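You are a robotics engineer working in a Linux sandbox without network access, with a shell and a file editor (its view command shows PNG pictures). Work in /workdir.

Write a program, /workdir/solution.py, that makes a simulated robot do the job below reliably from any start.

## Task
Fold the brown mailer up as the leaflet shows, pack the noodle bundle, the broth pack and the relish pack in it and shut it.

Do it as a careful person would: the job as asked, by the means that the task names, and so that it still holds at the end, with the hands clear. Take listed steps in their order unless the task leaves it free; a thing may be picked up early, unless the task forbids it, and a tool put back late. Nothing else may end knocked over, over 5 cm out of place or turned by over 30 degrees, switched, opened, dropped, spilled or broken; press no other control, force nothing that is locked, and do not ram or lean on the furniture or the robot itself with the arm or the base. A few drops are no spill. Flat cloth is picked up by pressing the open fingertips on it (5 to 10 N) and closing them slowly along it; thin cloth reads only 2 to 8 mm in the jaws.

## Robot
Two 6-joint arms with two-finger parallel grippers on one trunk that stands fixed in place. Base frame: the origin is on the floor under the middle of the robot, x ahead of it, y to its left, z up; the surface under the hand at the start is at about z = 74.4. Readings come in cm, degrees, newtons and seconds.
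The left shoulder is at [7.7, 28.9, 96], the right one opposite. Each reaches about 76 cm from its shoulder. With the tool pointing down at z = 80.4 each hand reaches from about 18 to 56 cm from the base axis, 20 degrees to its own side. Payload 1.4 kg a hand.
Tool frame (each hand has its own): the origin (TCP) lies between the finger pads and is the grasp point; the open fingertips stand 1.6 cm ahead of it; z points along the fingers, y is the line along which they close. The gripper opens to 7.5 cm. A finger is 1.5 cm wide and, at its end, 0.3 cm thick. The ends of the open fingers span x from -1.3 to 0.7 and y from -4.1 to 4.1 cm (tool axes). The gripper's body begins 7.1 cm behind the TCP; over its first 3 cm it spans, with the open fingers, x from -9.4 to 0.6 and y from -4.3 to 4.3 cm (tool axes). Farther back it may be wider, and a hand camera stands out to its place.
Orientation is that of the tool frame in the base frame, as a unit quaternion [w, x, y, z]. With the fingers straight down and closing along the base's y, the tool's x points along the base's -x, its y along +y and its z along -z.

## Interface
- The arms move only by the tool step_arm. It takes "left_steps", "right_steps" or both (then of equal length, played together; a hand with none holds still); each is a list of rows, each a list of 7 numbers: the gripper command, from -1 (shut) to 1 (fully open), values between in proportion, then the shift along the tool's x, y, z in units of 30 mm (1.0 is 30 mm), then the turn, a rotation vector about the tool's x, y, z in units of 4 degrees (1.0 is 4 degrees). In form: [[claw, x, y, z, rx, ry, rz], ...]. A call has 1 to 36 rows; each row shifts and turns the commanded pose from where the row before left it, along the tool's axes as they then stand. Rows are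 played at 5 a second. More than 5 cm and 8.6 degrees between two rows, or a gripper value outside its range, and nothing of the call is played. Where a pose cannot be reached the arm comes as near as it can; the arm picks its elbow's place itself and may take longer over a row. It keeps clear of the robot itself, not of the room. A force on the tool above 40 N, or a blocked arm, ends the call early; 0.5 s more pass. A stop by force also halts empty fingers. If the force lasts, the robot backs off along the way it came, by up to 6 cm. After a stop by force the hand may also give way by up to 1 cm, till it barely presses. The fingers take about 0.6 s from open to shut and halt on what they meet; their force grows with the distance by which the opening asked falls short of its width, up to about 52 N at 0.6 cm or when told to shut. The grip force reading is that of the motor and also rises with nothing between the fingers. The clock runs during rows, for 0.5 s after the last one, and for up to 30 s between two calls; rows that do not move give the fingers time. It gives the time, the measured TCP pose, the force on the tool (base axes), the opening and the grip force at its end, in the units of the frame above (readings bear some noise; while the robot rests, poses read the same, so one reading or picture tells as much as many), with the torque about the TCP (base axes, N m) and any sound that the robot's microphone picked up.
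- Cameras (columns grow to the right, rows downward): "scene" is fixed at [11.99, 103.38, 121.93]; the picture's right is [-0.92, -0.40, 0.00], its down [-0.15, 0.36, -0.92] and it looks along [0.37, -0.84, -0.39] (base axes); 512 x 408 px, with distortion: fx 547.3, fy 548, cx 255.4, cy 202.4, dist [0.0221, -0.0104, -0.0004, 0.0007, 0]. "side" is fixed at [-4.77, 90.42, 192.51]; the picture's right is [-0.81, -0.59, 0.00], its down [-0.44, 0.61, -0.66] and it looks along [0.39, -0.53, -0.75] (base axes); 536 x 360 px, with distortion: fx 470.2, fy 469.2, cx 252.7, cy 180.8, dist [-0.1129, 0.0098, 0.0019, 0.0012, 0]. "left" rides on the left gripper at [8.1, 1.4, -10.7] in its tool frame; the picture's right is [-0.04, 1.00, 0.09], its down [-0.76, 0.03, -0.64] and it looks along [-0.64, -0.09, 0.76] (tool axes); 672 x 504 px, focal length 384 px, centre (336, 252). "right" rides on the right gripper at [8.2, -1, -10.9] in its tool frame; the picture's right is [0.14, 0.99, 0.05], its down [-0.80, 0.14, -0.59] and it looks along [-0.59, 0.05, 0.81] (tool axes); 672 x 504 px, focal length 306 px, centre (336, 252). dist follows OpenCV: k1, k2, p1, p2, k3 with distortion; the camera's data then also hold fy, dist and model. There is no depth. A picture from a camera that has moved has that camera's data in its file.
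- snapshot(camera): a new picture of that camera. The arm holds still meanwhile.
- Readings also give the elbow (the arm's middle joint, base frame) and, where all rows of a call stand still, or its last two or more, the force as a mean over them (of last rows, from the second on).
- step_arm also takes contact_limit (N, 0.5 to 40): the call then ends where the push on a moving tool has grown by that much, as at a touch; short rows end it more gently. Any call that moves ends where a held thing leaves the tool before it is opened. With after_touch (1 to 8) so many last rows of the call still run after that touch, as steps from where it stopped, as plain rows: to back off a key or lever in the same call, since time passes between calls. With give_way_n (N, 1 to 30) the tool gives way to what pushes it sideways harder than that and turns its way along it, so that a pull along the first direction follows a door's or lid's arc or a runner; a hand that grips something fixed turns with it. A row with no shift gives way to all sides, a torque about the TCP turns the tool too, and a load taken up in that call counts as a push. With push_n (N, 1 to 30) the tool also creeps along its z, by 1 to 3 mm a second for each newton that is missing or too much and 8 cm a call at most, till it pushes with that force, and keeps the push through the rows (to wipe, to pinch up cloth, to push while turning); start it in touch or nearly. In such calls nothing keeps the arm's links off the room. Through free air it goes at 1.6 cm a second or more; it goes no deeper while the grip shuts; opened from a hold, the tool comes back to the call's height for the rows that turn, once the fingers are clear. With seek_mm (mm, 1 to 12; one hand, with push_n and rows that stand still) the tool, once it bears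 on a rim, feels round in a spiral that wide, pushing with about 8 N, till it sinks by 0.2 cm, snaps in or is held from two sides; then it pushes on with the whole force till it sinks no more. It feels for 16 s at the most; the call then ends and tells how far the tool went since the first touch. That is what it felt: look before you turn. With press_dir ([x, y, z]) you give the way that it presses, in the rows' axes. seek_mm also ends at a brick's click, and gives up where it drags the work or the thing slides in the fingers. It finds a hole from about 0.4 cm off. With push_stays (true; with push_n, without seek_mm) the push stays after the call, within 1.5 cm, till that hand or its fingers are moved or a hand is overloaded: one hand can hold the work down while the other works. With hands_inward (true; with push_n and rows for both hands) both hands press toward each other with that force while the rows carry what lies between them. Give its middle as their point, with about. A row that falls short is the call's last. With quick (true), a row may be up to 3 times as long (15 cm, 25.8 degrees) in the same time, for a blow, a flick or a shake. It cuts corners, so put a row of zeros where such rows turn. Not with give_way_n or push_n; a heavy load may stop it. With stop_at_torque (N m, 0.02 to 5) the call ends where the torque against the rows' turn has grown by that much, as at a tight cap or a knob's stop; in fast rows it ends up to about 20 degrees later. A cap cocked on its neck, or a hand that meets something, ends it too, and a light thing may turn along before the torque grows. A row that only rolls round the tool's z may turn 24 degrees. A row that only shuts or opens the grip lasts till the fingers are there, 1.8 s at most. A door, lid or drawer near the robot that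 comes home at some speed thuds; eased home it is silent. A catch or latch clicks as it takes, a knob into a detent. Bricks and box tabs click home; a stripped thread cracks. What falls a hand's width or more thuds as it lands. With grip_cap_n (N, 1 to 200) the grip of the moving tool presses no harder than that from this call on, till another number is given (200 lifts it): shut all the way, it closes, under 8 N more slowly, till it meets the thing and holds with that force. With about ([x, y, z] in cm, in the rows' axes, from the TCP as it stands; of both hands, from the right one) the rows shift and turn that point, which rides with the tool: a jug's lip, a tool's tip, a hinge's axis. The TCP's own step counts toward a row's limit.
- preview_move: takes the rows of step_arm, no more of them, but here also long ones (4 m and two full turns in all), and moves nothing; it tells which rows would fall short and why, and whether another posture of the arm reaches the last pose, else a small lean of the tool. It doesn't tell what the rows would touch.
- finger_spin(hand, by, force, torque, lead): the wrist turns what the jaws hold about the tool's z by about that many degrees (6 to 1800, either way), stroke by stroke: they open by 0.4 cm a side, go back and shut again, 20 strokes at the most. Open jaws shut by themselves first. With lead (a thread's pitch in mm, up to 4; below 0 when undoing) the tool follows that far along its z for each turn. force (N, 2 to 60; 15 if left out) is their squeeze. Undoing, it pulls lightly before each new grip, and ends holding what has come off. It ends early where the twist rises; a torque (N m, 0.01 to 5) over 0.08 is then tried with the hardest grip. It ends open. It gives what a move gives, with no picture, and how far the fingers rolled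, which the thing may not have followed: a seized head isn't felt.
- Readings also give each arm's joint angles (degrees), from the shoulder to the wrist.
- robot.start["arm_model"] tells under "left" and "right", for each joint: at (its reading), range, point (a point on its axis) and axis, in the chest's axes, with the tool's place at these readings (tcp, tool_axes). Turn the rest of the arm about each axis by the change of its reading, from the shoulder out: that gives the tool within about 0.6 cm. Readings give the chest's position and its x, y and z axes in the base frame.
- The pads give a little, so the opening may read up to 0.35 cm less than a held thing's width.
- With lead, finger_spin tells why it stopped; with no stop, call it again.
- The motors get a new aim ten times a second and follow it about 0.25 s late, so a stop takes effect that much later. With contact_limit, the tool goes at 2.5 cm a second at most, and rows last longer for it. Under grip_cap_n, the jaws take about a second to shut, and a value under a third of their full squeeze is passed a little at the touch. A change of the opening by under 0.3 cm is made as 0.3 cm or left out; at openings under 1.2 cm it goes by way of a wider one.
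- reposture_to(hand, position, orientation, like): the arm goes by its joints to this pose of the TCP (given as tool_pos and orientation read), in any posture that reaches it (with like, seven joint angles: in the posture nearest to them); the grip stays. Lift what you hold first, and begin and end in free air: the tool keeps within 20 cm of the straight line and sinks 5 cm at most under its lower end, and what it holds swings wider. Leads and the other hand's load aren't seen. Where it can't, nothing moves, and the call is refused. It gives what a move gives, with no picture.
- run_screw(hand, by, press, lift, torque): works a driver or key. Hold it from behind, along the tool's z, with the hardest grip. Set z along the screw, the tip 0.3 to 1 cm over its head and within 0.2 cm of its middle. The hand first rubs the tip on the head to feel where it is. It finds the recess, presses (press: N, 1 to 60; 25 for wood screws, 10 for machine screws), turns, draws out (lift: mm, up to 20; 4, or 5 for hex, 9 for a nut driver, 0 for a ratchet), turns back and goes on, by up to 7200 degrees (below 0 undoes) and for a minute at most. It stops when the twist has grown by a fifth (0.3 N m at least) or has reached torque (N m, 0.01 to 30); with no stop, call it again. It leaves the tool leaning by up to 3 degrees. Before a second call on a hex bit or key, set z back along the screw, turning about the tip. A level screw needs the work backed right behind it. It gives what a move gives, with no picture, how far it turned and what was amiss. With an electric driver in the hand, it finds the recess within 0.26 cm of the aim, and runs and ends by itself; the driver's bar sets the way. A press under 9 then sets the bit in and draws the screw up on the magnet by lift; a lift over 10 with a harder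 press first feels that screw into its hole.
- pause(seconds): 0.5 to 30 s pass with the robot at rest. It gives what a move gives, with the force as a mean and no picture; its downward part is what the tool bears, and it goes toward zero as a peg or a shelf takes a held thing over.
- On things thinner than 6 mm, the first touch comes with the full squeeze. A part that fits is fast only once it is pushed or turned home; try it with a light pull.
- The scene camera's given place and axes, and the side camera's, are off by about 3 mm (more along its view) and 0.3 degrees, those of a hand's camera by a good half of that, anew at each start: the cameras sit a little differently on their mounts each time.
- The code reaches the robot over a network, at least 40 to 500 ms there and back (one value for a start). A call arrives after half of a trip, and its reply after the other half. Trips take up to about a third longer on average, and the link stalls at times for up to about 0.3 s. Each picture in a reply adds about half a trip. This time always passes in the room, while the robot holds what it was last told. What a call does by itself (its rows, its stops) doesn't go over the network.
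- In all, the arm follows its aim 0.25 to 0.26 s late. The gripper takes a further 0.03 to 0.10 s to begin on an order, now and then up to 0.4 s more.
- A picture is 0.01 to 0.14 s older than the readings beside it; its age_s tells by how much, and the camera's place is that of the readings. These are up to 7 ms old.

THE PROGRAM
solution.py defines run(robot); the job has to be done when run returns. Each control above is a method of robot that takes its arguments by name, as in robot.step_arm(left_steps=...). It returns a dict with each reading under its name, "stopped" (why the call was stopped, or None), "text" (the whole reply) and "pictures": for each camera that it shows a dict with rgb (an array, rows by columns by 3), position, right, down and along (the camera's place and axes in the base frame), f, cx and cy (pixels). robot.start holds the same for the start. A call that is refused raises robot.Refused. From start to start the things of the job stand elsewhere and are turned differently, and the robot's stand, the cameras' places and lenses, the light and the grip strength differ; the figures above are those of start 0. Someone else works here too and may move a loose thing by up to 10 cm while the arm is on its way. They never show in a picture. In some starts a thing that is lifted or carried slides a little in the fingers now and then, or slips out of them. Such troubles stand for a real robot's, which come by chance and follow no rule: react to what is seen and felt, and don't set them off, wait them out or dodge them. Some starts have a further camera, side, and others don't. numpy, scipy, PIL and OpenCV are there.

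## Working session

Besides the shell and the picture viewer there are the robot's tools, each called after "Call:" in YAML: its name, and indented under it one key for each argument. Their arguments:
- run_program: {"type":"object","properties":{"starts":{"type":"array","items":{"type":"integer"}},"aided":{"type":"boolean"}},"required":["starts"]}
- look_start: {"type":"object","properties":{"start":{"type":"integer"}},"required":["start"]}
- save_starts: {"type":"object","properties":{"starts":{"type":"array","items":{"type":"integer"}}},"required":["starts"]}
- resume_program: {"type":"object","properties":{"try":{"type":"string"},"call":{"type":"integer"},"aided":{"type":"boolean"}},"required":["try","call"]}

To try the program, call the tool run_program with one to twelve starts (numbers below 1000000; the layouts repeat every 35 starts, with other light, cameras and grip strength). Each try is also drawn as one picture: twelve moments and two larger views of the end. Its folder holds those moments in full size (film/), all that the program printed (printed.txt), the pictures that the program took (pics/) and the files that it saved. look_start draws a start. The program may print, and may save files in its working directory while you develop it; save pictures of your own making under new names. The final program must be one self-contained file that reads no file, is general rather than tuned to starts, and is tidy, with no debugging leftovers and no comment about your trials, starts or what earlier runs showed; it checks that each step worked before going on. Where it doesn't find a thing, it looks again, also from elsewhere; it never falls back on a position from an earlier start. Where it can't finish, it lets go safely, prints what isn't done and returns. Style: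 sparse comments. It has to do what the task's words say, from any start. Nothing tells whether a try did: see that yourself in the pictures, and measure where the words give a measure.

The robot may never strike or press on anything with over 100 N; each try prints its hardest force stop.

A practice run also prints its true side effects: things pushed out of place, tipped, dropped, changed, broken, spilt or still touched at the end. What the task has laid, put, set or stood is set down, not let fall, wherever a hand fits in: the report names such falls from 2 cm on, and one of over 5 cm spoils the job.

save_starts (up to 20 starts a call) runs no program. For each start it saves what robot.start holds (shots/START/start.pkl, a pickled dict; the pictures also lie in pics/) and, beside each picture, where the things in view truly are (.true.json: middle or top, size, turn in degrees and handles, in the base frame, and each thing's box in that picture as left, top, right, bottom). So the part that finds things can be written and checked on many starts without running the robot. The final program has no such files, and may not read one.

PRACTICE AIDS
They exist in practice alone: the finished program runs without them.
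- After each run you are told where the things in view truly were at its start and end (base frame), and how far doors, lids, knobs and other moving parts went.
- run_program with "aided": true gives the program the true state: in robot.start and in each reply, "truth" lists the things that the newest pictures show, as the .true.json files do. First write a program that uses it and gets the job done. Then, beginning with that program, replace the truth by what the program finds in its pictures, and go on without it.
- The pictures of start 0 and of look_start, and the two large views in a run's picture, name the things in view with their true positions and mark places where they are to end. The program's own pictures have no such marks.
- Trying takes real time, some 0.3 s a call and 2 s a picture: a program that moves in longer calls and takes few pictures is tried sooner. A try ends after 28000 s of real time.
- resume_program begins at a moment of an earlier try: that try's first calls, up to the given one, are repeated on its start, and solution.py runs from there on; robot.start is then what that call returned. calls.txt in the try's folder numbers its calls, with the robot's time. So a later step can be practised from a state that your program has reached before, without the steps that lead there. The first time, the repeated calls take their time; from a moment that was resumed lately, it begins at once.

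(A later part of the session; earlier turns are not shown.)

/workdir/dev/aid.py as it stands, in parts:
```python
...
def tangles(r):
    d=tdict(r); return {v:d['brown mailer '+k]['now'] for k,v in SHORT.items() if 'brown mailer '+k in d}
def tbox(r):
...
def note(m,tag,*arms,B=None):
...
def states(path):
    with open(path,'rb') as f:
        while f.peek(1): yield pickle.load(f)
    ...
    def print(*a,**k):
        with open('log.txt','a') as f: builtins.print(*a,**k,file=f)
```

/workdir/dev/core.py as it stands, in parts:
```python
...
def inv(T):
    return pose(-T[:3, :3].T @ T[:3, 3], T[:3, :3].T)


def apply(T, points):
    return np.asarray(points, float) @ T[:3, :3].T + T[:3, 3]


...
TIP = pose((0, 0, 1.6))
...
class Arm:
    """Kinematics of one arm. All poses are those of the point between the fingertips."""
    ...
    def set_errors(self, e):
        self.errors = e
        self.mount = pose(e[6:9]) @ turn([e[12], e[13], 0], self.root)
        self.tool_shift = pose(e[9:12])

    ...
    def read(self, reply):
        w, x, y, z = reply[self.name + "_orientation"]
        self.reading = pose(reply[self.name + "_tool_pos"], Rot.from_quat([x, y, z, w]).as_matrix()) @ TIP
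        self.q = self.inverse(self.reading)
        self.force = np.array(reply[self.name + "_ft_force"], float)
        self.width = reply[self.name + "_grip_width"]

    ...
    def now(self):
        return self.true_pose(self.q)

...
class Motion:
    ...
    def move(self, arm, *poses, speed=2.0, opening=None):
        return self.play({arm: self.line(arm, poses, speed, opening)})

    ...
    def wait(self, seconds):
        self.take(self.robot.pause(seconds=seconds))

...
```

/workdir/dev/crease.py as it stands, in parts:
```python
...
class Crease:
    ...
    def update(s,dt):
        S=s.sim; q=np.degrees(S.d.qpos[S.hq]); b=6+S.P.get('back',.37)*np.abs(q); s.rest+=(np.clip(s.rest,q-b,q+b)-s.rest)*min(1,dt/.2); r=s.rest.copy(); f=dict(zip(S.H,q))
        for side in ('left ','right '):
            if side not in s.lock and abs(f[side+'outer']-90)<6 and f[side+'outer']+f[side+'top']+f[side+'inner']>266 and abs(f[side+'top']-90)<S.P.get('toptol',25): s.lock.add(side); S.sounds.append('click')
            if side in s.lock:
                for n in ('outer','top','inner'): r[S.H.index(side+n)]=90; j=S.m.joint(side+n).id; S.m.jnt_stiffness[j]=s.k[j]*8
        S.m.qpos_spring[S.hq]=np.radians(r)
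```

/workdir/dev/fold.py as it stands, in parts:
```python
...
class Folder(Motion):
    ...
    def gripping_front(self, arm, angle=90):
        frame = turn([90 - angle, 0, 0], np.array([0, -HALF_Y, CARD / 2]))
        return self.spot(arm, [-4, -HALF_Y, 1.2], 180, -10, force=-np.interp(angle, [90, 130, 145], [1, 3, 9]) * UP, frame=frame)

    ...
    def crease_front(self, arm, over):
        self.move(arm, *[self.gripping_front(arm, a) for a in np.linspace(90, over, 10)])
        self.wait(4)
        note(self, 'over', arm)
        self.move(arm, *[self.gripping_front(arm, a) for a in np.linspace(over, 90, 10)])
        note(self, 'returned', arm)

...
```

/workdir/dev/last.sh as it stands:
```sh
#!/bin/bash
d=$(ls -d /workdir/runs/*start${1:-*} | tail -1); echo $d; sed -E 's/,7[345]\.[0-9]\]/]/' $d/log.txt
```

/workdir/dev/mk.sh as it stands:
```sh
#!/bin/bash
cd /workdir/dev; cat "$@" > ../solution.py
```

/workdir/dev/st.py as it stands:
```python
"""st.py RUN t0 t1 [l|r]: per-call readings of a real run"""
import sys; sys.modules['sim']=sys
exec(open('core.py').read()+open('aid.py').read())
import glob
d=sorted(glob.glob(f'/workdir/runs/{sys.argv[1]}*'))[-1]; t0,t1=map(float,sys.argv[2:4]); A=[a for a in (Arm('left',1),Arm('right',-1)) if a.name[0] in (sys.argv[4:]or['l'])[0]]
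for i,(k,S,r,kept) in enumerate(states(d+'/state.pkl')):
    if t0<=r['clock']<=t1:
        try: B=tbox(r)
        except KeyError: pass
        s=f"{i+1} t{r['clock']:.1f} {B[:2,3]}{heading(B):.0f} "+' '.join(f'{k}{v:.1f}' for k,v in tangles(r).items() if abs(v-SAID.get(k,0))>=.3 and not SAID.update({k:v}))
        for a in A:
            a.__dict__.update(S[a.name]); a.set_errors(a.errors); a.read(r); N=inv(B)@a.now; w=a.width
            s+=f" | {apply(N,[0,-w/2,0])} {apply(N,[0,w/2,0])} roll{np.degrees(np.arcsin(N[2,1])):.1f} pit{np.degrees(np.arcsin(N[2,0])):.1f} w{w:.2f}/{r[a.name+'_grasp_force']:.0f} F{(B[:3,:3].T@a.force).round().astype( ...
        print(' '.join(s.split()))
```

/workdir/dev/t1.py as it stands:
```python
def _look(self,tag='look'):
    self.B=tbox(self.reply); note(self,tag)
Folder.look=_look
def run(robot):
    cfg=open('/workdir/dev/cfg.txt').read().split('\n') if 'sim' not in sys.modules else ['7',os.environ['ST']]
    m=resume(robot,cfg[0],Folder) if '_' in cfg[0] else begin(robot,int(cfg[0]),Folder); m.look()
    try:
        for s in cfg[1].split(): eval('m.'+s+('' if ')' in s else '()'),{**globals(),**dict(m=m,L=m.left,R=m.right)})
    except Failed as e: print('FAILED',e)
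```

Call:
resume_program:
  try: "025_start7"
  call: 37
  aided: true

```text
start 7: the program ran to its end; ended at 83 s after 1 calls; force stops 1, the hardest at 64 N; side effects: kit box front is still touched; picture: runs/026_start7/film.png
truly, at the start (base frame, cm): brown mailer middle [38.1, 10.5, 75.0], turned -102.0 degrees; noodle bundle middle [30.3, -18.6, 75.7], turned -50.0 degrees; brown mailer inside top [38.5, 10.4, 75.1], turned -102.0 degrees; broth pack middle [52.0, 48.5, 75.6], turned 17.0 degrees; relish pack middle [38.9, -39.1, 75.6], turned -151.0 degrees; brown mailer right inner wall middle [33.7, -9.5, 75.0], turned to 0.0 degrees (shut 90.0, open 0.0); brown mailer right wall top middle [34.5, -6.1, 75.0], turned to 0.0 degrees (shut 90.0, open 0.0); brown mailer right outer wall middle [35.2, -2.7, 75.0], turned to -0.0 degrees (shut 90.0, open 0.0); brown mailer right front ear middle [26.7, 0.0, 75.0], turned to -0.0 degrees (shut 90.0, open 0.0); brown mailer right back ear middle [44.1, -3.8, 75.0], turned to 0.0 degrees (shut 90.0, open 0.0); brown mailer front wall middle [29.3, 12.4, 75.0], turned to 0.0 degrees (shut 90.0, open 0.0); brown mailer left front ear middle [32.1, 24.7, 75.0], turned to -0.0 degrees (shut 90.0, open 0.0); brown mailer left outer wall middle [41.0, 23.6, 75.0], turned to -0.0 degrees (shut 90.0, open 0.0); brown mailer right lid wing middle [53.2, -4.7, 75.0], turned to 0.0 degrees (shut 90.0, open 0.0); brown mailer left wall top middle [41.7, 27.0, 75.0], turned to 0.0 degrees (shut 90.0, open 0.0); brown mailer back wall middle [47.0, 8.5, 75.0], turned to -0.0 degrees (shut 90.0, open 0.0)
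truly, at the end (base frame, cm): brown mailer middle [38.9, 9.6, 75.1], turned -76.0 degrees; noodle bundle middle [30.3, -18.6, 75.7], turned -50.0 degrees; brown mailer inside top [39.2, 9.7, 75.2], turned -76.0 degrees; broth pack middle [52.0, 48.5, 75.6], turned 17.0 degrees; relish pack middle [38.9, -39.1, 75.6], turned -151.0 degrees; brown mailer front wall middle [35.5, 8.7, 77.1], turned to 139.9 degrees (shut 90.0, open 0.0); brown mailer left front ear middle [32.1, 20.8, 77.3], turned to -6.3 degrees (shut 90.0, open 0.0); brown mailer left outer wall middle [35.5, 22.6, 75.1], turned to 0.0 degrees (shut 90.0, open 0.0); brown mailer left wall top middle [34.6, 26.0, 75.1], turned to 0.1 degrees (shut 90.0, open 0.0); brown mailer back wall middle [47.6, 11.8, 75.0], turned to 0.8 degrees (shut 90.0, open 0.0); brown mailer left back ear middle [44.3, 24.0, 75.0], turned to 0.0 degrees (shut 90.0, open 0.0); brown mailer left inner wall middle [33.7, 29.3, 75.1], turned to -0.0 degrees (shut 90.0, open 0.0); brown mailer right front ear middle [38.4, -3.6, 77.3], turned to -6.3 degrees (shut 90.0, open 0.0); brown mailer right outer wall middle [42.2, -3.5, 75.1], turned to 0.0 degrees (shut 90.0, open 0.0); brown mailer right back ear middle [50.6, -0.4, 75.0], turned to 0.0 degrees (shut 90.0, open 0.0); brown mailer right wall top middle [43.1, -6.9, 75.1], turned to 0.1 degrees (shut 90.0, open 0.0)
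truly, parts that move: brown mailer right inner wall turns from 90 (shut) to 0 (open) degrees: 0 at the start, 0 to 0 on the way, -0 at the end; brown mailer right wall top turns from 90 (shut) to 0 (open) degrees: 0 at the start, 0 to 0.1 on the way, 0.1 at the end; brown mailer right outer wall turns from 90 (shut) to 0 (open) degrees: -0 at the start, -0 to -0 on the way, 0 at the end; brown mailer right front ear turns from 90 (shut) to 0 (open) degrees: -0 at the start, -6.3 to -0 on the way, -6.3 at the end; brown mailer right back ear turns from 90 (shut) to 0 (open) degrees: 0 at the start, 0 to 0 on the way, 0 at the end; brown mailer front wall turns from 90 (shut) to 0 (open) degrees: 0 at the start, 0 to 139.9 on the way, 139.9 at the end; brown mailer left front ear turns from 90 (shut) to 0 (open) degrees: -0 at the start, -6.3 to -0 on the way, -6.3 at the end; brown mailer left outer wall turns from 90 (shut) to 0 (open) degrees: -0 at the start, -0 to -0 on the way, 0 at the end
```

```bash
cd /workdir/dev; ./last.sh
```

```text
/workdir/runs/026_start7
resumed 0.0600000000000005
look t80 box[37.6,9.9]-77/1 F87 B1
  !! 83 stops so far: 1, the hardest at 64 N stopped in row 10 (left hand): the force on the tool passed its limit at 64 N (the readings are from after the stop); the commanded pose is now the measured one
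FAILED stopped in row 10 (left hand): the force on the tool passed its limit at 64 N (the readings are from after the stop); the commanded pose is now the measured one
```

```bash
cd /workdir/runs; ls 026_start7/film 025_start7/film | head -30 | tr '\n' ' '; cd ../dev; python3 st.py 026 0 99; python3 - <<'EOF'
import cv2
a=cv2.imread('/workdir/runs/026_start7/film.png'); print(a.shape); cv2.imwrite('/tmp/a.png',a[600:])
import pickle
f=open('/workdir/runs/026_start7/state.pkl','rb')
s=pickle.load(f); print(s[2]['text'][:900]); print(s[1]['left']['q_aim'])
EOF
```

```text
025_start7/film: 00_0s.png 01_12s.png 02_20s.png 03_32s.png 04_43s.png 05_55s.png 06_61s.png 07_72s.png 08_86s.png 09_101s.png 10_110s.png 11_119s.png  026_start7/film: 00_0s.png 01_5s.png 02_20s.png 03_26s.png 04_32s.png 05_37s.png 06_48s.png 07_55s.png 08_61s.png 09_66s.png 10_80s.png 11_83s.png 1 t82.7 [38.9 9.6]-76 F139.8 B0.8 LFe-5.8 RFe-5.7 | [-4.19 -5.33 1.03] [-4.19 -5.19 0.85] roll-52.4 pit-5.7 w0.23/55 F[1 3 3]
(1000, 1280, 3)
clock: 82.7
left_tool_pos: [33.47, 12.72, 76.24]
left_orientation: [-0.171, 0.54, 0.721, -0.398]
left_ft_force: [3.6, -0.6, 3.0]
left_wrist_torque: [0.26, -0.37, -0.1]
left_grip_width: 0.23
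left_grasp_force: 55.4
left_joint angles: [20.2, 66.4, 0.0, 69.3, 83.1, 53.2, -66.9]
left_elbow: [30.59, 20.89, 106.6]
right_tool_pos: [32.88, -29.79, 91.16]
right_orientation: [-0.02, 0.014, 1.0, 0.01]
right_ft_force: [-0.6, 0.4, -0.8]
right_wrist_torque: [-0.02, 0.03, 0.0]
right_grip_width: 0.0
right_grasp_force: 40.9
right_joint angles: [-0.4, 12.9, 0.0, 106.3, 63.0, 88.9, 1.1]
right_elbow: [13.91, -30.11, 121.71]
left joints allow a turn about the tool's z of: [40.0, -190.0]
chest position: [-0.01, -0.01, 96.0]
chest axes: [[1.0, 0.0, 0.0], [0.0, 1.0, 0.0], [0.0, 0.0, 1.0]]
stops so far: 1, the hardest at 64 N
stopped in row 10 (left hand): the force on the tool passed its limit at 64 N (the readi
[ 19.4674187   74.48038238  64.05623643  79.96248996  53.9991911
 -73.61137151]
```

View /tmp/a.png

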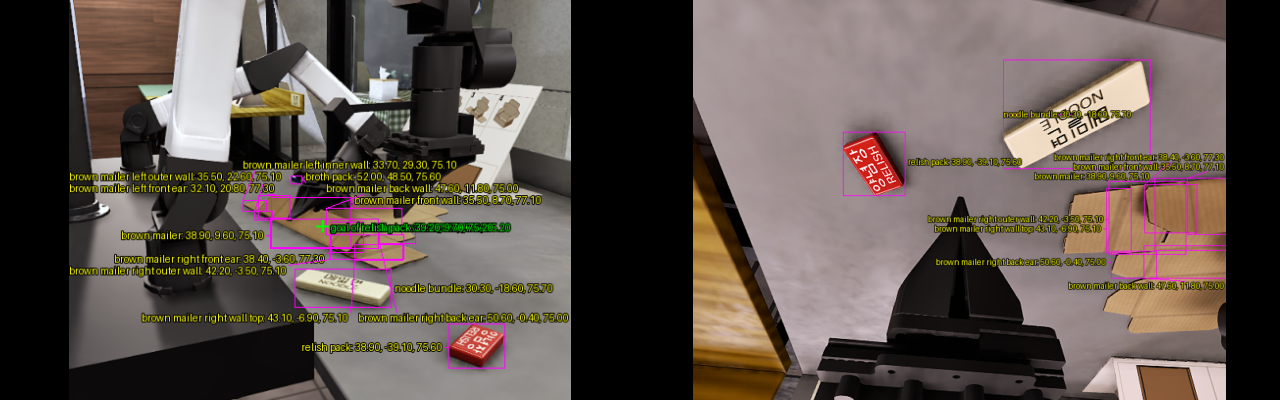

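```bash
cd /workdir/dev; python3 - <<'EOF'
import sys; sys.modules['sim']=sys
exec(open('core.py').read()+open('aid.py').read())
for k,S,r,_ in states('/workdir/runs/025_start7/state.pkl'):
    if 80<r['clock']<88:
        B=tbox(r); a=Arm('left',1); a.__dict__.update(S['left']); a.set_errors(a.errors); a.read(r); R=B[:3,:3].T
        F=R@a.force; t=R@r['left_wrist_torque']*100; p=(inv(B)@a.now@inv(TIP))[:3,3]
        print(r['clock'],tangles(r)['F'],p,F,t+np.cross(p,F),a.q_aim-a.q); N=inv(B)@a.now
        print('  ',[apply(N,c) for c in ((.6,4.3,-8.7),(.6,4.3,-7),(-9.4,4.3,-7),(8.2,0,-12.4))])
EOF
python3 - <<'EOF'
import cv2,glob,numpy as np
a=cv2.imread('/workdir/runs/026_start7/film/11_83s.png'); print(a.shape)
b=cv2.imread('/workdir/runs/023_start7/film/10_267s.png')
h,w=a.shape[:2]
cv2.imwrite('/tmp/a.png',np.hstack([cv2.resize((255*(x[int(h*y0):int(h*y0)+150,int(w*x0):int(w*x0)+170]/255)**.55).astype('u1'),None,fx=3,fy=3,interpolation=cv2.INTER_CUBIC) for x,x0,y0 in ((a,.3,.25),(b,.55,.15))]))
EOF
```

```text
80.6 87.4 [-4.45 -6.07  2.7 ] [-0.05 -0.19  1.1 ] [7.65 6.68 6.59] [-0.3  -0.07  0.28 -0.19 -1.09 -0.33]
   [array([-6.17, -1.85,  9.67]), array([-5.89, -1.83,  7.99]), array([ 3.98, -1.92,  9.62]), array([-14.3 ,  -6.13,  12.03])]
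83.5 139.5 [-4.55 -4.    1.86] [-3.18 -6.    8.  ] [82.99 32.94 19.59] [-0.2   2.56 -0.07  3.38 -0.95 -2.88]
   [array([-6.24,  4.11,  2.67]), array([-5.96,  2.78,  1.65]), array([3.9 , 3.98, 2.77]), array([-14.41,   3.46,   7.44])]
86.4 90.1 [-4.37 -6.    2.65] [ 1.49  1.09 -0.2 ] [1.46 3.35 4.14] [ 0.3  -0.69  0.61 -0.47 -0.05  0.37]
   [array([-6.1 , -1.66,  9.53]), array([-5.82, -1.67,  7.85]), array([ 4.04, -1.75,  9.51]), array([-14.25,  -5.88,  11.93])]
(400, 640, 3)
```

View /tmp/a.png

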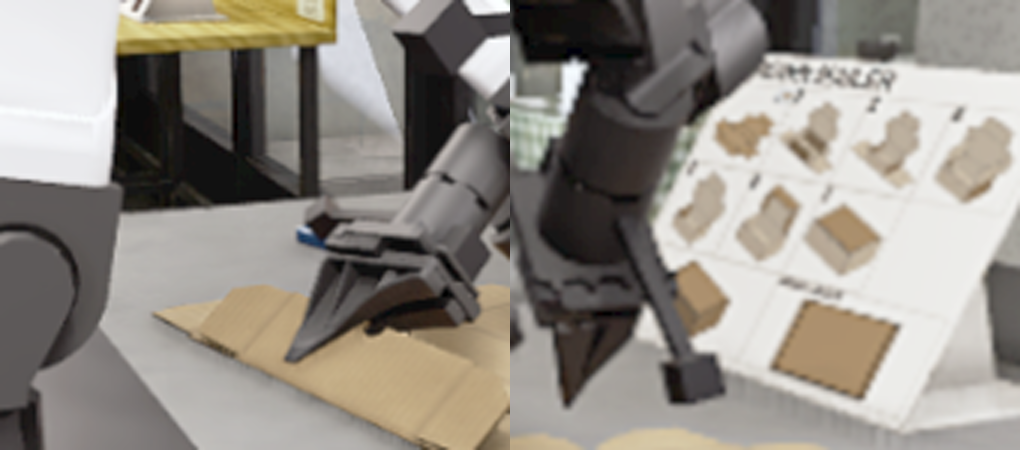

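```bash
cd /workdir/dev; python3 - <<'EOF'
s=open('fold.py').read()
s=s.replace("""        self.move(arm, *[self.gripping_front(arm, a) for a in np.linspace(90, over, 10)])
        self.wait(4)
""","""        self.move(arm, *[self.gripping_front(arm, a) for a in np.linspace(90, 125, 8)])
        for a in np.linspace(125, over, 6)[1:]:
            self.move(arm, self.gripping_front(arm, a), speed=0.25)
            note(self, 'bend', arm)
        self.wait(8)
""")
open('fold.py','w').write(s)
EOF
./mk.sh core.py boxm.py fold.py aid.py t1.py
```

```text
(no output)
```

Call:
resume_program:
  try: "025_start7"
  call: 37
  aided: true

```text
start 7: the program ran to its end; ended at 198 s after 57 calls; force stops 1, the hardest at 42 N; side effects: kit box is still touched; kit box left dust is still touched; picture: runs/027_start7/film.png
truly, at the start (base frame, cm): brown mailer middle [38.1, 10.5, 75.0], turned -102.0 degrees; noodle bundle middle [30.3, -18.6, 75.7], turned -50.0 degrees; brown mailer inside top [38.5, 10.4, 75.1], turned -102.0 degrees; broth pack middle [52.0, 48.5, 75.6], turned 17.0 degrees; relish pack middle [38.9, -39.1, 75.6], turned -151.0 degrees; brown mailer right inner wall middle [33.7, -9.5, 75.0], turned to 0.0 degrees (shut 90.0, open 0.0); brown mailer right wall top middle [34.5, -6.1, 75.0], turned to 0.0 degrees (shut 90.0, open 0.0); brown mailer right outer wall middle [35.2, -2.7, 75.0], turned to -0.0 degrees (shut 90.0, open 0.0); brown mailer right front ear middle [26.7, 0.0, 75.0], turned to -0.0 degrees (shut 90.0, open 0.0); brown mailer right back ear middle [44.1, -3.8, 75.0], turned to 0.0 degrees (shut 90.0, open 0.0); brown mailer front wall middle [29.3, 12.4, 75.0], turned to 0.0 degrees (shut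 90.0, open 0.0); brown mailer left front ear middle [32.1, 24.7, 75.0], turned to -0.0 degrees (shut 90.0, open 0.0); brown mailer left outer wall middle [41.0, 23.6, 75.0], turned to -0.0 degrees (shut 90.0, open 0.0); brown mailer right lid wing middle [53.2, -4.7, 75.0], turned to 0.0 degrees (shut 90.0, open 0.0); brown mailer left wall top middle [41.7, 27.0, 75.0], turned to 0.0 degrees (shut 90.0, open 0.0); brown mailer back wall middle [47.0, 8.5, 75.0], turned to -0.0 degrees (shut 90.0, open 0.0)
truly, at the end (base frame, cm): brown mailer middle [34.3, 10.4, 75.1], turned -67.0 degrees; noodle bundle middle [30.3, -18.6, 75.7], turned -50.0 degrees; brown mailer inside top [34.6, 10.6, 75.3], turned -67.0 degrees; broth pack middle [52.0, 48.5, 75.6], turned 17.0 degrees; relish pack middle [38.9, -39.1, 75.6], turned -151.0 degrees; brown mailer left lid wing middle [43.9, 26.9, 82.8], turned to 23.4 degrees (shut 90.0, open 0.0); brown mailer front wall middle [28.5, 7.9, 78.1], turned to 83.7 degrees (shut 90.0, open 0.0); brown mailer left back ear middle [37.0, 25.3, 77.0], turned to 0.2 degrees (shut 90.0, open 0.0); brown mailer back wall middle [42.1, 13.8, 77.0], turned to 33.3 degrees (shut 90.0, open 0.0); brown mailer right outer wall middle [39.6, -2.0, 75.1], turned to 0.8 degrees (shut 90.0, open 0.0); brown mailer right front ear middle [33.5, -3.7, 78.0], turned to -1.0 degrees (shut 90.0, open 0.0); brown mailer lid middle [48.8, 16.7, 82.0], turned to 0.2 degrees (shut 90.0, open 0.0); brown mailer right back ear middle [47.0, 2.1, 76.9], turned to 0.0 degrees (shut 90.0, open 0.0); brown mailer right wall top middle [41.0, -5.2, 75.2], turned to 0.0 degrees (shut 90.0, open 0.0); brown mailer left outer wall middle [28.9, 22.8, 75.1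], turned to 0.1 degrees (shut 90.0, open 0.0); brown mailer left wall top middle [27.6, 26.0, 75.1], turned to 0.1 degrees (shut 90.0, open 0.0)
truly, parts that move: brown mailer right inner wall turns from 90 (shut) to 0 (open) degrees: 0 at the start, 0 to 0 on the way, -0 at the end; brown mailer right wall top turns from 90 (shut) to 0 (open) degrees: 0 at the start, 0 to 0.1 on the way, 0 at the end; brown mailer right outer wall turns from 90 (shut) to 0 (open) degrees: -0 at the start, -0 to 1 on the way, 0.8 at the end; brown mailer right front ear turns from 90 (shut) to 0 (open) degrees: -0 at the start, -11.9 to -0 on the way, -1 at the end; brown mailer right back ear turns from 90 (shut) to 0 (open) degrees: 0 at the start, 0 to 0 on the way, 0 at the end; brown mailer front wall turns from 90 (shut) to 0 (open) degrees: 0 at the start, 0 to 141.7 on the way, 83.7 at the end; brown mailer left front ear turns from 90 (shut) to 0 (open) degrees: -0 at the start, -11.9 to -0 on the way, -1 at the end; brown mailer left outer wall turns from 90 (shut) to 0 (open) degrees: -0 at the start, -0 to 0.2 on the way, 0.1 at the end
```

```bash
cd /workdir/dev; ./last.sh; python3 st.py 027 80 104
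```

```text
/workdir/runs/027_start7
resumed 0.0600000000000005
look t80 box[37.6,9.9]-77/1 F87 B1
bend t84 box[38.0,9.8]-77/0 F128 B-0 |l [-4.3 -5.5 0.9] F[-2 -2 2] w0.22/55
bend t86 box[38.0,9.7]-77/0 F133 |l [-4.3 -5.3 0.8] F[-2 -2 4] w0.22/55
bend t88 box[38.0,9.7]-77/0 F137 LFe-2 RFe-2 |l [-4.3 -5.2 0.7] F[-1 -1 6] w0.22/55
bend t90 box[38.0,9.7]-77/0 F141 LFe-9 RFe-9 |l [-4.2 -5. 0.6] F[-2 -2 9] w0.22/55
bend t92 box[40.3,9.1]-72/0 LFe-12 RFe-12 |l [-4.4 -5.2 0.5] F[-10 -13 27] w0.23/54
over t101 box[40.3,9.1]-72/0 |l [-4.3 -5.2 0.5] F[ -9 -10 27] w0.22/55
returned t104 box[37.8,9.9]-76/0 F90 LFe-1 RFe-1 |l [-4.1 -6. 1.1] F[ 2 2 -1] w0.22/55
towed t109 box[35.7,10.9]-76/0 F84
squeeze t127 box[35.7,11.0]-76/0 |l [-10.9 18.8 -0.8] F[-2 -1 28] w7.00/6
rocked t134 box[35.7,11.0]-76/0 Lw34 |l [-10. 19.2 0.8] F[-3 -1 26] w6.68/8
pinched t138 box[35.7,11.0]-76/0 Lw14
lifted t140 box[35.7,11.0]-76/0
before t152 box[35.7,11.0]-76/0 |l [-14.9 18. 2.1] F[-2 0 1] |r [ 3.8 -1.8 0.2] F[ 3 -1 24]
under t154 box[35.7,11.0]-76/0 Lw21 |l [-9.7 18. 2.1] F[-2 4 -1] |r [ 3.8 -1.8 0.2] F[ 1 -1 23]
gripped t157 box[35.7,11.0]-76/0 B1 Lw23 |l [-10.2 18.2 1. ] F[-1 3 -2] w1.28/0 |r [ 3.8 -1.8 0.2] F[ 2 -2 24]
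up t175 box[34.9,11.1]-72/0 B49 lid-8 Lw32 |l [-9.8 13.5 9. ] F[-4 7 -2] w0.38/13 |r [ 3.8 -1.7 0.2] F[ 3 -2 26]
over t192 box[33.4,10.2]-62/0 B36 lid6 Lw30 |l [-9.8 11.3 4.9] F[-1 8 6] w0.29/8 |r [ 3.6 -1.7 0.2] F[ 2 -3 26]
  !! 198 stops so far: 1, the hardest at 42 N stopped in row 1 (right hand): the force on the tool passed its limit at 42 N (the readings are from after the stop); the commanded pose is now the measured one
FAILED stopped in row 1 (right hand): the force on the tool passed its limit at 42 N (the readings are from after the stop); the commanded pose is now the measured one
1 t82.0 [37.9 9.8]-77 F123.2 | [-4.33 -5.55 1.01] [-4.33 -5.36 0.89] roll-34.0 pit-7.6 w0.22/55 F[-2 -1 2]
2 t83.9 [38. 9.8]-77 F127.9 | [-4.31 -5.55 1.01] [-4.31 -5.38 0.87] roll-38.6 pit-7.2 w0.22/55 F[-2 -2 2]
3 t85.8 [38. 9.7]-77 F132.6 | [-4.34 -5.35 0.92] [-4.34 -5.19 0.77] roll-43.3 pit-6.7 w0.22/55 F[-2 -2 4]
4 t87.9 [38. 9.7]-77 F137.1 LFe-2.5 RFe-2.5 | [-4.3 -5.24 0.81] [-4.3 -5.09 0.65] roll-47.8 pit-6.4 w0.22/55 F[-1 -1 6]
5 t90.0 [38. 9.7]-77 F141.4 LFe-9.1 RFe-9.1 | [-4.23 -5.09 0.64] [-4.23 -4.95 0.47] roll-52.1 pit-5.9 w0.22/55 F[-2 -2 9]
6 t91.9 [40.3 9.1]-72 LFe-11.9 RFe-11.9 | [-4.35 -5.25 0.6 ] [-4.35 -5.11 0.42] roll-51.9 pit-6.2 w0.23/54 F[-10 -13 27]
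7 t100.7 [40.3 9.1]-72 | [-4.34 -5.24 0.61] [-4.34 -5.1 0.43] roll-51.9 pit-6.5 w0.22/55 F[ -9 -10 27]
8 t103.6 [37.8 9.9]-76 F90.2 LFe-1.0 RFe-1.0 | [-4.11 -6.15 1.07] [-4.11 -5.93 1.07] roll-0.3 pit-9.7 w0.22/55 F[ 2 2 -1]
```

```bash
cd /workdir/dev && ls -la && cat core.py
```

```text
total 1468
drwxr-xr-x 2 agent agent    4096 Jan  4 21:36 .
drwxr-xr-x 7 agent agent    4096 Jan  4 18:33 ..
-rw-r--r-- 1 agent agent     656 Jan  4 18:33 H.npy
-rw-r--r-- 1 agent agent    4417 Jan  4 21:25 aid.py
-rw-r--r-- 1 agent agent    2519 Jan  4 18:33 base0.py
-rw-r--r-- 1 agent agent     411 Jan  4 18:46 body.py
-rw-r--r-- 1 agent agent    2295 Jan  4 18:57 boxm.py
-rw-r--r-- 1 agent agent    1021 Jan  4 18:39 cal.pkl
-rw-r--r-- 1 agent agent      82 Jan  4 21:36 cfg.txt
-rw-r--r-- 1 agent agent     980 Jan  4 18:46 coll.py
-rw-r--r-- 1 agent agent    1920 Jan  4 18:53 coll2.py
-rw-r--r-- 1 agent agent   10710 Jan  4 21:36 core.py
-rw-r--r-- 1 agent agent    1003 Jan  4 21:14 crease.py
-rwxr-xr-x 1 agent agent     560 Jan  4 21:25 d.sh
-rwxr-xr-x 1 agent agent     148 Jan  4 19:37 dry.sh
-rw-r--r-- 1 agent agent    2332 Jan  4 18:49 e1.py
-rw-r--r-- 1 agent agent    1718 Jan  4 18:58 e2.py
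-rw-r--r-- 1 agent agent    1830 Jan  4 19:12 e3.py
-rw-r--r-- 1 agent agent    2041 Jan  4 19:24 e4.py
-rw-r--r-- 1 agent agent    2071 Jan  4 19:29 e5.py
-rw-r--r-- 1 agent agent    2079 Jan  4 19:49 e6.py
-rw-r--r-- 1 agent agent    1290 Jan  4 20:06 e7.py
-rw-r--r-- 1 agent agent 1321812 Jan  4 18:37 err.pkl
-rw-r--r-- 1 agent agent     921 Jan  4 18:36 err1.py
-rw-r--r-- 1 agent agent    1628 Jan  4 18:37 err2.py
-rw-r--r-- 1 agent agent    4873 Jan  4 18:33 flat.py
-rw-r--r-- 1 agent agent   11578 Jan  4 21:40 fold.py
-rwxr-xr-x 1 agent agent     113 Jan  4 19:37 last.sh
-rwxr-xr-x 1 agent agent      55 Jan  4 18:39 mk.sh
-rw-r--r-- 1 agent agent    1307 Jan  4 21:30 reach.py
-rw-r--r-- 1 agent agent    1564 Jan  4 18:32 rect.py
-rw-r--r-- 1 agent agent   15564 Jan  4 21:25 sim.py
-rw-r--r-- 1 agent agent    1032 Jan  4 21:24 st.py
-rw-r--r-- 1 agent agent     485 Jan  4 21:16 t1.py
-rw-r--r-- 1 agent agent     313 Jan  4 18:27 tr.py
import re

import cv2
import numpy as np
from scipy.optimize import least_squares
from scipy.spatial.transform import Rotation as Rot

UP = np.array([0.0, 0.0, 1.0])


class Failed(Exception):
    pass


# ---------------------------------------------------------------- geometry

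def unit(v):
    v = np.asarray(v, float)
    return v / np.linalg.norm(v)


def sin(deg):
    return np.sin(np.radians(deg))


def cos(deg):
    return np.cos(np.radians(deg))


def wrap(deg):
    return (deg + 180) % 360 - 180


def pose(p=(0, 0, 0), R=None):
    T = np.eye(4)
    T[:3, 3] = p
    if R is not None:
        T[:3, :3] = R
    return T


def turn(rotvec, about=(0, 0, 0)):
    R = cv2.Rodrigues(np.radians(np.asarray(rotvec, float)))[0]
    return pose(about - R @ about, R)


def rotvec(R):
    return Rot.from_matrix(R[:3, :3]).as_rotvec(degrees=True)


def inv(T):
    return pose(-T[:3, :3].T @ T[:3, 3], T[:3, :3].T)


def apply(T, points):
    return np.asarray(points, float) @ T[:3, :3].T + T[:3, 3]


def heading(T):
    return np.degrees(np.arctan2(T[1, 0], T[0, 0]))


def flat_pose(x, y, z, yaw):
    return pose((x, y, z)) @ turn(yaw * UP)


def tool(p, z, x):
    z = unit(z)
    x = unit(x - z * (z @ x))
    return pose(p, np.c_[x, np.cross(z, x), z])


def hand(p, facing, pitch=0, roll=0):
    """Fingers down with the camera towards `facing`; then their tips swing that way by pitch, to its left by roll."""
    return pose(p) @ turn(facing * UP) @ turn([roll, 0, 0]) @ turn([0, -pitch, 0]) @ turn([180, 0, 0])


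def blend(A, B, t):
    T = A @ turn(t * rotvec(inv(A) @ B))
    T[:3, 3] = (1 - t) * A[:3, 3] + t * B[:3, 3]
    return T


def gap(A, B):
    return np.linalg.norm(A[:3, 3] - B[:3, 3]), np.linalg.norm(rotvec(inv(A) @ B))


# ---------------------------------------------------------------- arms

TIP = pose((0, 0, 1.6))
LIMITS = np.array([[-148, 173], [-88, 118], [16, 175], [-88, 88], [2, 178], [-118, 118]], float)
UPPER_ARM, FOREARM, ELBOW_BEND, WRIST = 26.4, 25.22, 13.76, 7.4
STIFFNESS = np.array([7500, 7500, 7500, 1000, 1000, 1000], float)  # N cm per radian
WRIST_TO_TIP = np.array([4.39, 0.0, 18.23])


class Arm:
    """Kinematics of one arm. All poses are those of the point between the fingertips."""

    def __init__(self, name, side):
        self.name, self.side = name, side
        self.root = np.array([6.0, 30.0 * side, 96.0])
        self.set_errors(np.zeros(14))

    def set_errors(self, e):
        self.errors = e
        self.mount = pose(e[6:9]) @ turn([e[12], e[13], 0], self.root)
        self.tool_shift = pose(e[9:12])

    def forward(self, q):
        a = -self.side * q[0]
        out, across = np.array([cos(a), sin(a), 0]), np.array([-sin(a), cos(a), 0])
        u, f, d, x0 = (sin(t) * out + cos(t) * UP for t in
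                       (q[1], q[1] + q[2] - ELBOW_BEND, sum(q[1:4]), sum(q[1:4]) + 90))
        b, r = self.side * (q[4] - 90), -self.side * q[5]
        z, y0 = cos(b) * d + sin(b) * across, cos(b) * across - sin(b) * d
        R = np.array([cos(r) * x0 + sin(r) * y0, cos(r) * y0 - sin(r) * x0, z]).T
        return pose(self.root + 2 * out + UPPER_ARM * u + FOREARM * f + WRIST * d + R @ WRIST_TO_TIP, R)

    def inverse(self, T):
        x, z = T[:3, 0], T[:3, 2]
        w = apply(T, -WRIST_TO_TIP) - self.root
        a = np.arctan2(w[1], w[0])
        out, across = np.array([np.cos(a), np.sin(a), 0]), np.array([-np.sin(a), np.cos(a), 0])
        pitch = np.arctan2(z @ out, z[2]) % (2 * np.pi)
        u, v = w @ out - WRIST * np.sin(pitch) - 2, w[2] - WRIST * np.cos(pitch)
        c = (u * u + v * v - UPPER_ARM ** 2 - FOREARM ** 2) / (2 * UPPER_ARM * FOREARM)
        bend = np.arccos(max(c, -1)) if c < 1 else 1 - c
        q2 = np.arctan2(u, v) - np.arctan2(FOREARM * np.sin(bend), UPPER_ARM + FOREARM * np.cos(bend))
        q3 = bend + np.radians(ELBOW_BEND)
        q5 = np.pi / 2 + self.side * np.arcsin(np.clip(z @ across, -1, 1))
        x0 = np.cos(pitch) * out - np.sin(pitch) * UP
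        q6 = self.side * np.arctan2(x0 @ T[:3, 1], x0 @ x)
        return np.degrees([-self.side * a, q2, q3, pitch - q2 - q3, q5, q6])

    def true_pose(self, q):
        return self.mount @ self.forward(q + self.errors[:6]) @ self.tool_shift

    def joints_for(self, T):
        return self.inverse(inv(self.mount) @ T @ inv(self.tool_shift)) - self.errors[:6]

    def margin(self, T):
        q = self.joints_for(T)
        return min((q - LIMITS[:, 0]).min(), (LIMITS[:, 1] - q).min())

    def jacobian(self, q, at=(0, 0, 0)):
        tip = apply(self.forward(q), at)
        return np.array([apply(self.forward(q + 0.1 * e), at) - tip for e in np.eye(6)]).T / np.radians(0.1)

    def loaded(self, T, force, at=(0, 0, 0)):
        """The pose to command so that, at T, the soft joints push with this force at this point of the tool."""
        q = self.joints_for(T)
        return self.true_pose(q + np.degrees(self.jacobian(q + self.errors[:6], at).T @ force / STIFFNESS))

    def push(self, lead=None):
        """The force with which the tip pushes when the command leads the joints by this much."""
        lead = self.q_aim - self.q if lead is None else lead
        weight = np.sqrt(STIFFNESS)
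        return np.linalg.lstsq(self.jacobian(self.q).T / weight[:, None], np.radians(lead) * weight, rcond=None)[0]

    def read(self, reply):
        w, x, y, z = reply[self.name + "_orientation"]
        self.reading = pose(reply[self.name + "_tool_pos"], Rot.from_quat([x, y, z, w]).as_matrix()) @ TIP
        self.q = self.inverse(self.reading)
        self.force = np.array(reply[self.name + "_ft_force"], float)
        self.width = reply[self.name + "_grip_width"]

    @property
    def now(self):
        return self.true_pose(self.q)

    @property
    def aim(self):
        return self.true_pose(self.q_aim)


class Motion:
    def __init__(self, robot):
        self.robot = robot
        self.left, self.right = self.arms = Arm("left", 1), Arm("right", -1)
        self.heard = ""
        self.take(robot.start)
        for arm in self.arms:
            arm.q_aim, arm.opening, arm.synced = arm.q, min(arm.width, 7.5), True

    def take(self, reply):
        self.reply = reply
        for arm in self.arms:
            arm.read(reply)

    def play(self, tracks, **options):
        """Plays, for each arm, a list of (joint angles, opening). Tells whether it was played to its end."""
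        n = max(map(len, tracks.values()))
        for first in range(0, n, 36):
            steps = {}
            for arm, track in tracks.items():
                rows = steps[arm.name + "_steps"] = []
                for i in range(first, min(n, first + 36)):
                    q, arm.opening = track[min(i, len(track) - 1)]
                    D = TIP @ inv(arm.forward(arm.q_aim)) @ arm.forward(q) @ inv(TIP)
                    rows.append([float(v) for v in (arm.opening / 3.75 - 1, *D[:3, 3] / 3, *rotvec(D) / 4)])
                    arm.q_aim = q
            self.take(self.robot.step_arm(**steps, **options))
            if self.reply["stopped"] or re.search(r"\brow \d", self.reply["text"]):
                for arm in tracks:
                    arm.q_aim, arm.synced = arm.q, False
                if "left the tool" not in self.reply["text"]:
                    raise Failed(self.reply["stopped"] or "a move fell short")
                return False
        return True

    def resync(self, arm):
        """Sets the commanded pose anew; the hand has to be in free air."""
        T = arm.reading @ inv(TIP)
        x, y, z, w = Rot.from_matrix(T[:3, :3]).as_quat()
        arm.q_aim, arm.synced = arm.q, True
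        self.take(self.robot.reposture_to(hand=arm.name, position=T[:3, 3].tolist(), orientation=[w, x, y, z]))

    def line(self, arm, poses, speed=2.0, opening=None):
        opening = arm.opening if opening is None else opening
        track, A = [], arm.aim
        for B in poses:
            d, a = gap(A, B)
            n = int(max(d / speed, a / min(7, 4 * speed)) - 1e-6) + 1
            for i in range(1, n + 1):
                T = blend(A, B, i / n)
                if arm.margin(T) < 0:
                    raise Failed(f"the {arm.name} hand cannot reach {T[:3, 3].round(1)} {arm.joints_for(T).round()}")
                track.append((arm.joints_for(T), opening))
            A = B
        return track

    def sweep(self, arm, T, opening=None):
        opening = arm.opening if opening is None else opening
        if arm.margin(T) < 0:
            raise Failed(f"the {arm.name} hand cannot reach {T[:3, 3].round(1)} {arm.joints_for(T).round()}")
        if not arm.synced:
            self.resync(arm)
        q0, q1 = arm.q_aim, arm.joints_for(T)
        probes = [arm.forward(q) for q in np.linspace(q0, q1, 9)]
        n = int(8 * max(max(d / 3.5, a / 7.5) for d, a in map(gap, probes, probes[1:]))) + 1
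        return [(q, opening) for q in np.linspace(q0, q1, n + 1)[1:]]

    def move(self, arm, *poses, speed=2.0, opening=None):
        return self.play({arm: self.line(arm, poses, speed, opening)})

    def swing(self, arm, T, opening=None):
        return self.play({arm: self.sweep(arm, T, opening)})

    def wait(self, seconds):
        self.take(self.robot.pause(seconds=seconds))

    def grip(self, arm, opening, force=200):
        self.play({arm: [(arm.q_aim, opening)]}, grip_cap_n=force)

    def follow(self, arm, path, first, last, most=10, stride=1.5, force=0.0):
        """Leads the tip along path(first..last) against a load, pushing as hard as that takes. Tells how far it got."""
        ts = np.linspace(first, last + 0.2 * (last - first), 121)
        points = np.array([path(t)[:3, 3] for t in ts])
        way = np.r_[0, np.linalg.norm(np.diff(points, axis=0), axis=1).cumsum()]
        ahead = np.gradient(points, way, axis=0)
        i, stalls = 0, 0
        while way[100] - way[i] > 0.15 and stalls < 2:
            j = min(100, np.searchsorted(way, way[i] + stride))
            self.move(arm, arm.loaded(path(ts[j]), force * ahead[j]), speed=1)
            before, i = i, min(119, np.linalg.norm(points - arm.now[:3, 3], axis=1).argmin())
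            give = ((ahead[j] @ arm.jacobian(arm.q)) ** 2 / STIFFNESS).sum()
            stalls += force >= most and i <= before + 1
            force = np.clip(force + 0.8 * (way[j] - way[i]) / give, 0, most)
        return ts[i]

    def settle(self, arm, T, tolerance=0.12, tries=3):
        """Shifts the command till the tip rests at T in spite of the joints' friction."""
        for _ in range(tries):
            miss = (T - arm.now)[:3, 3]
            if np.abs(miss).max() < tolerance:
                break
            self.move(arm, pose(0.8 * miss.clip(-1, 1)) @ arm.aim)
```

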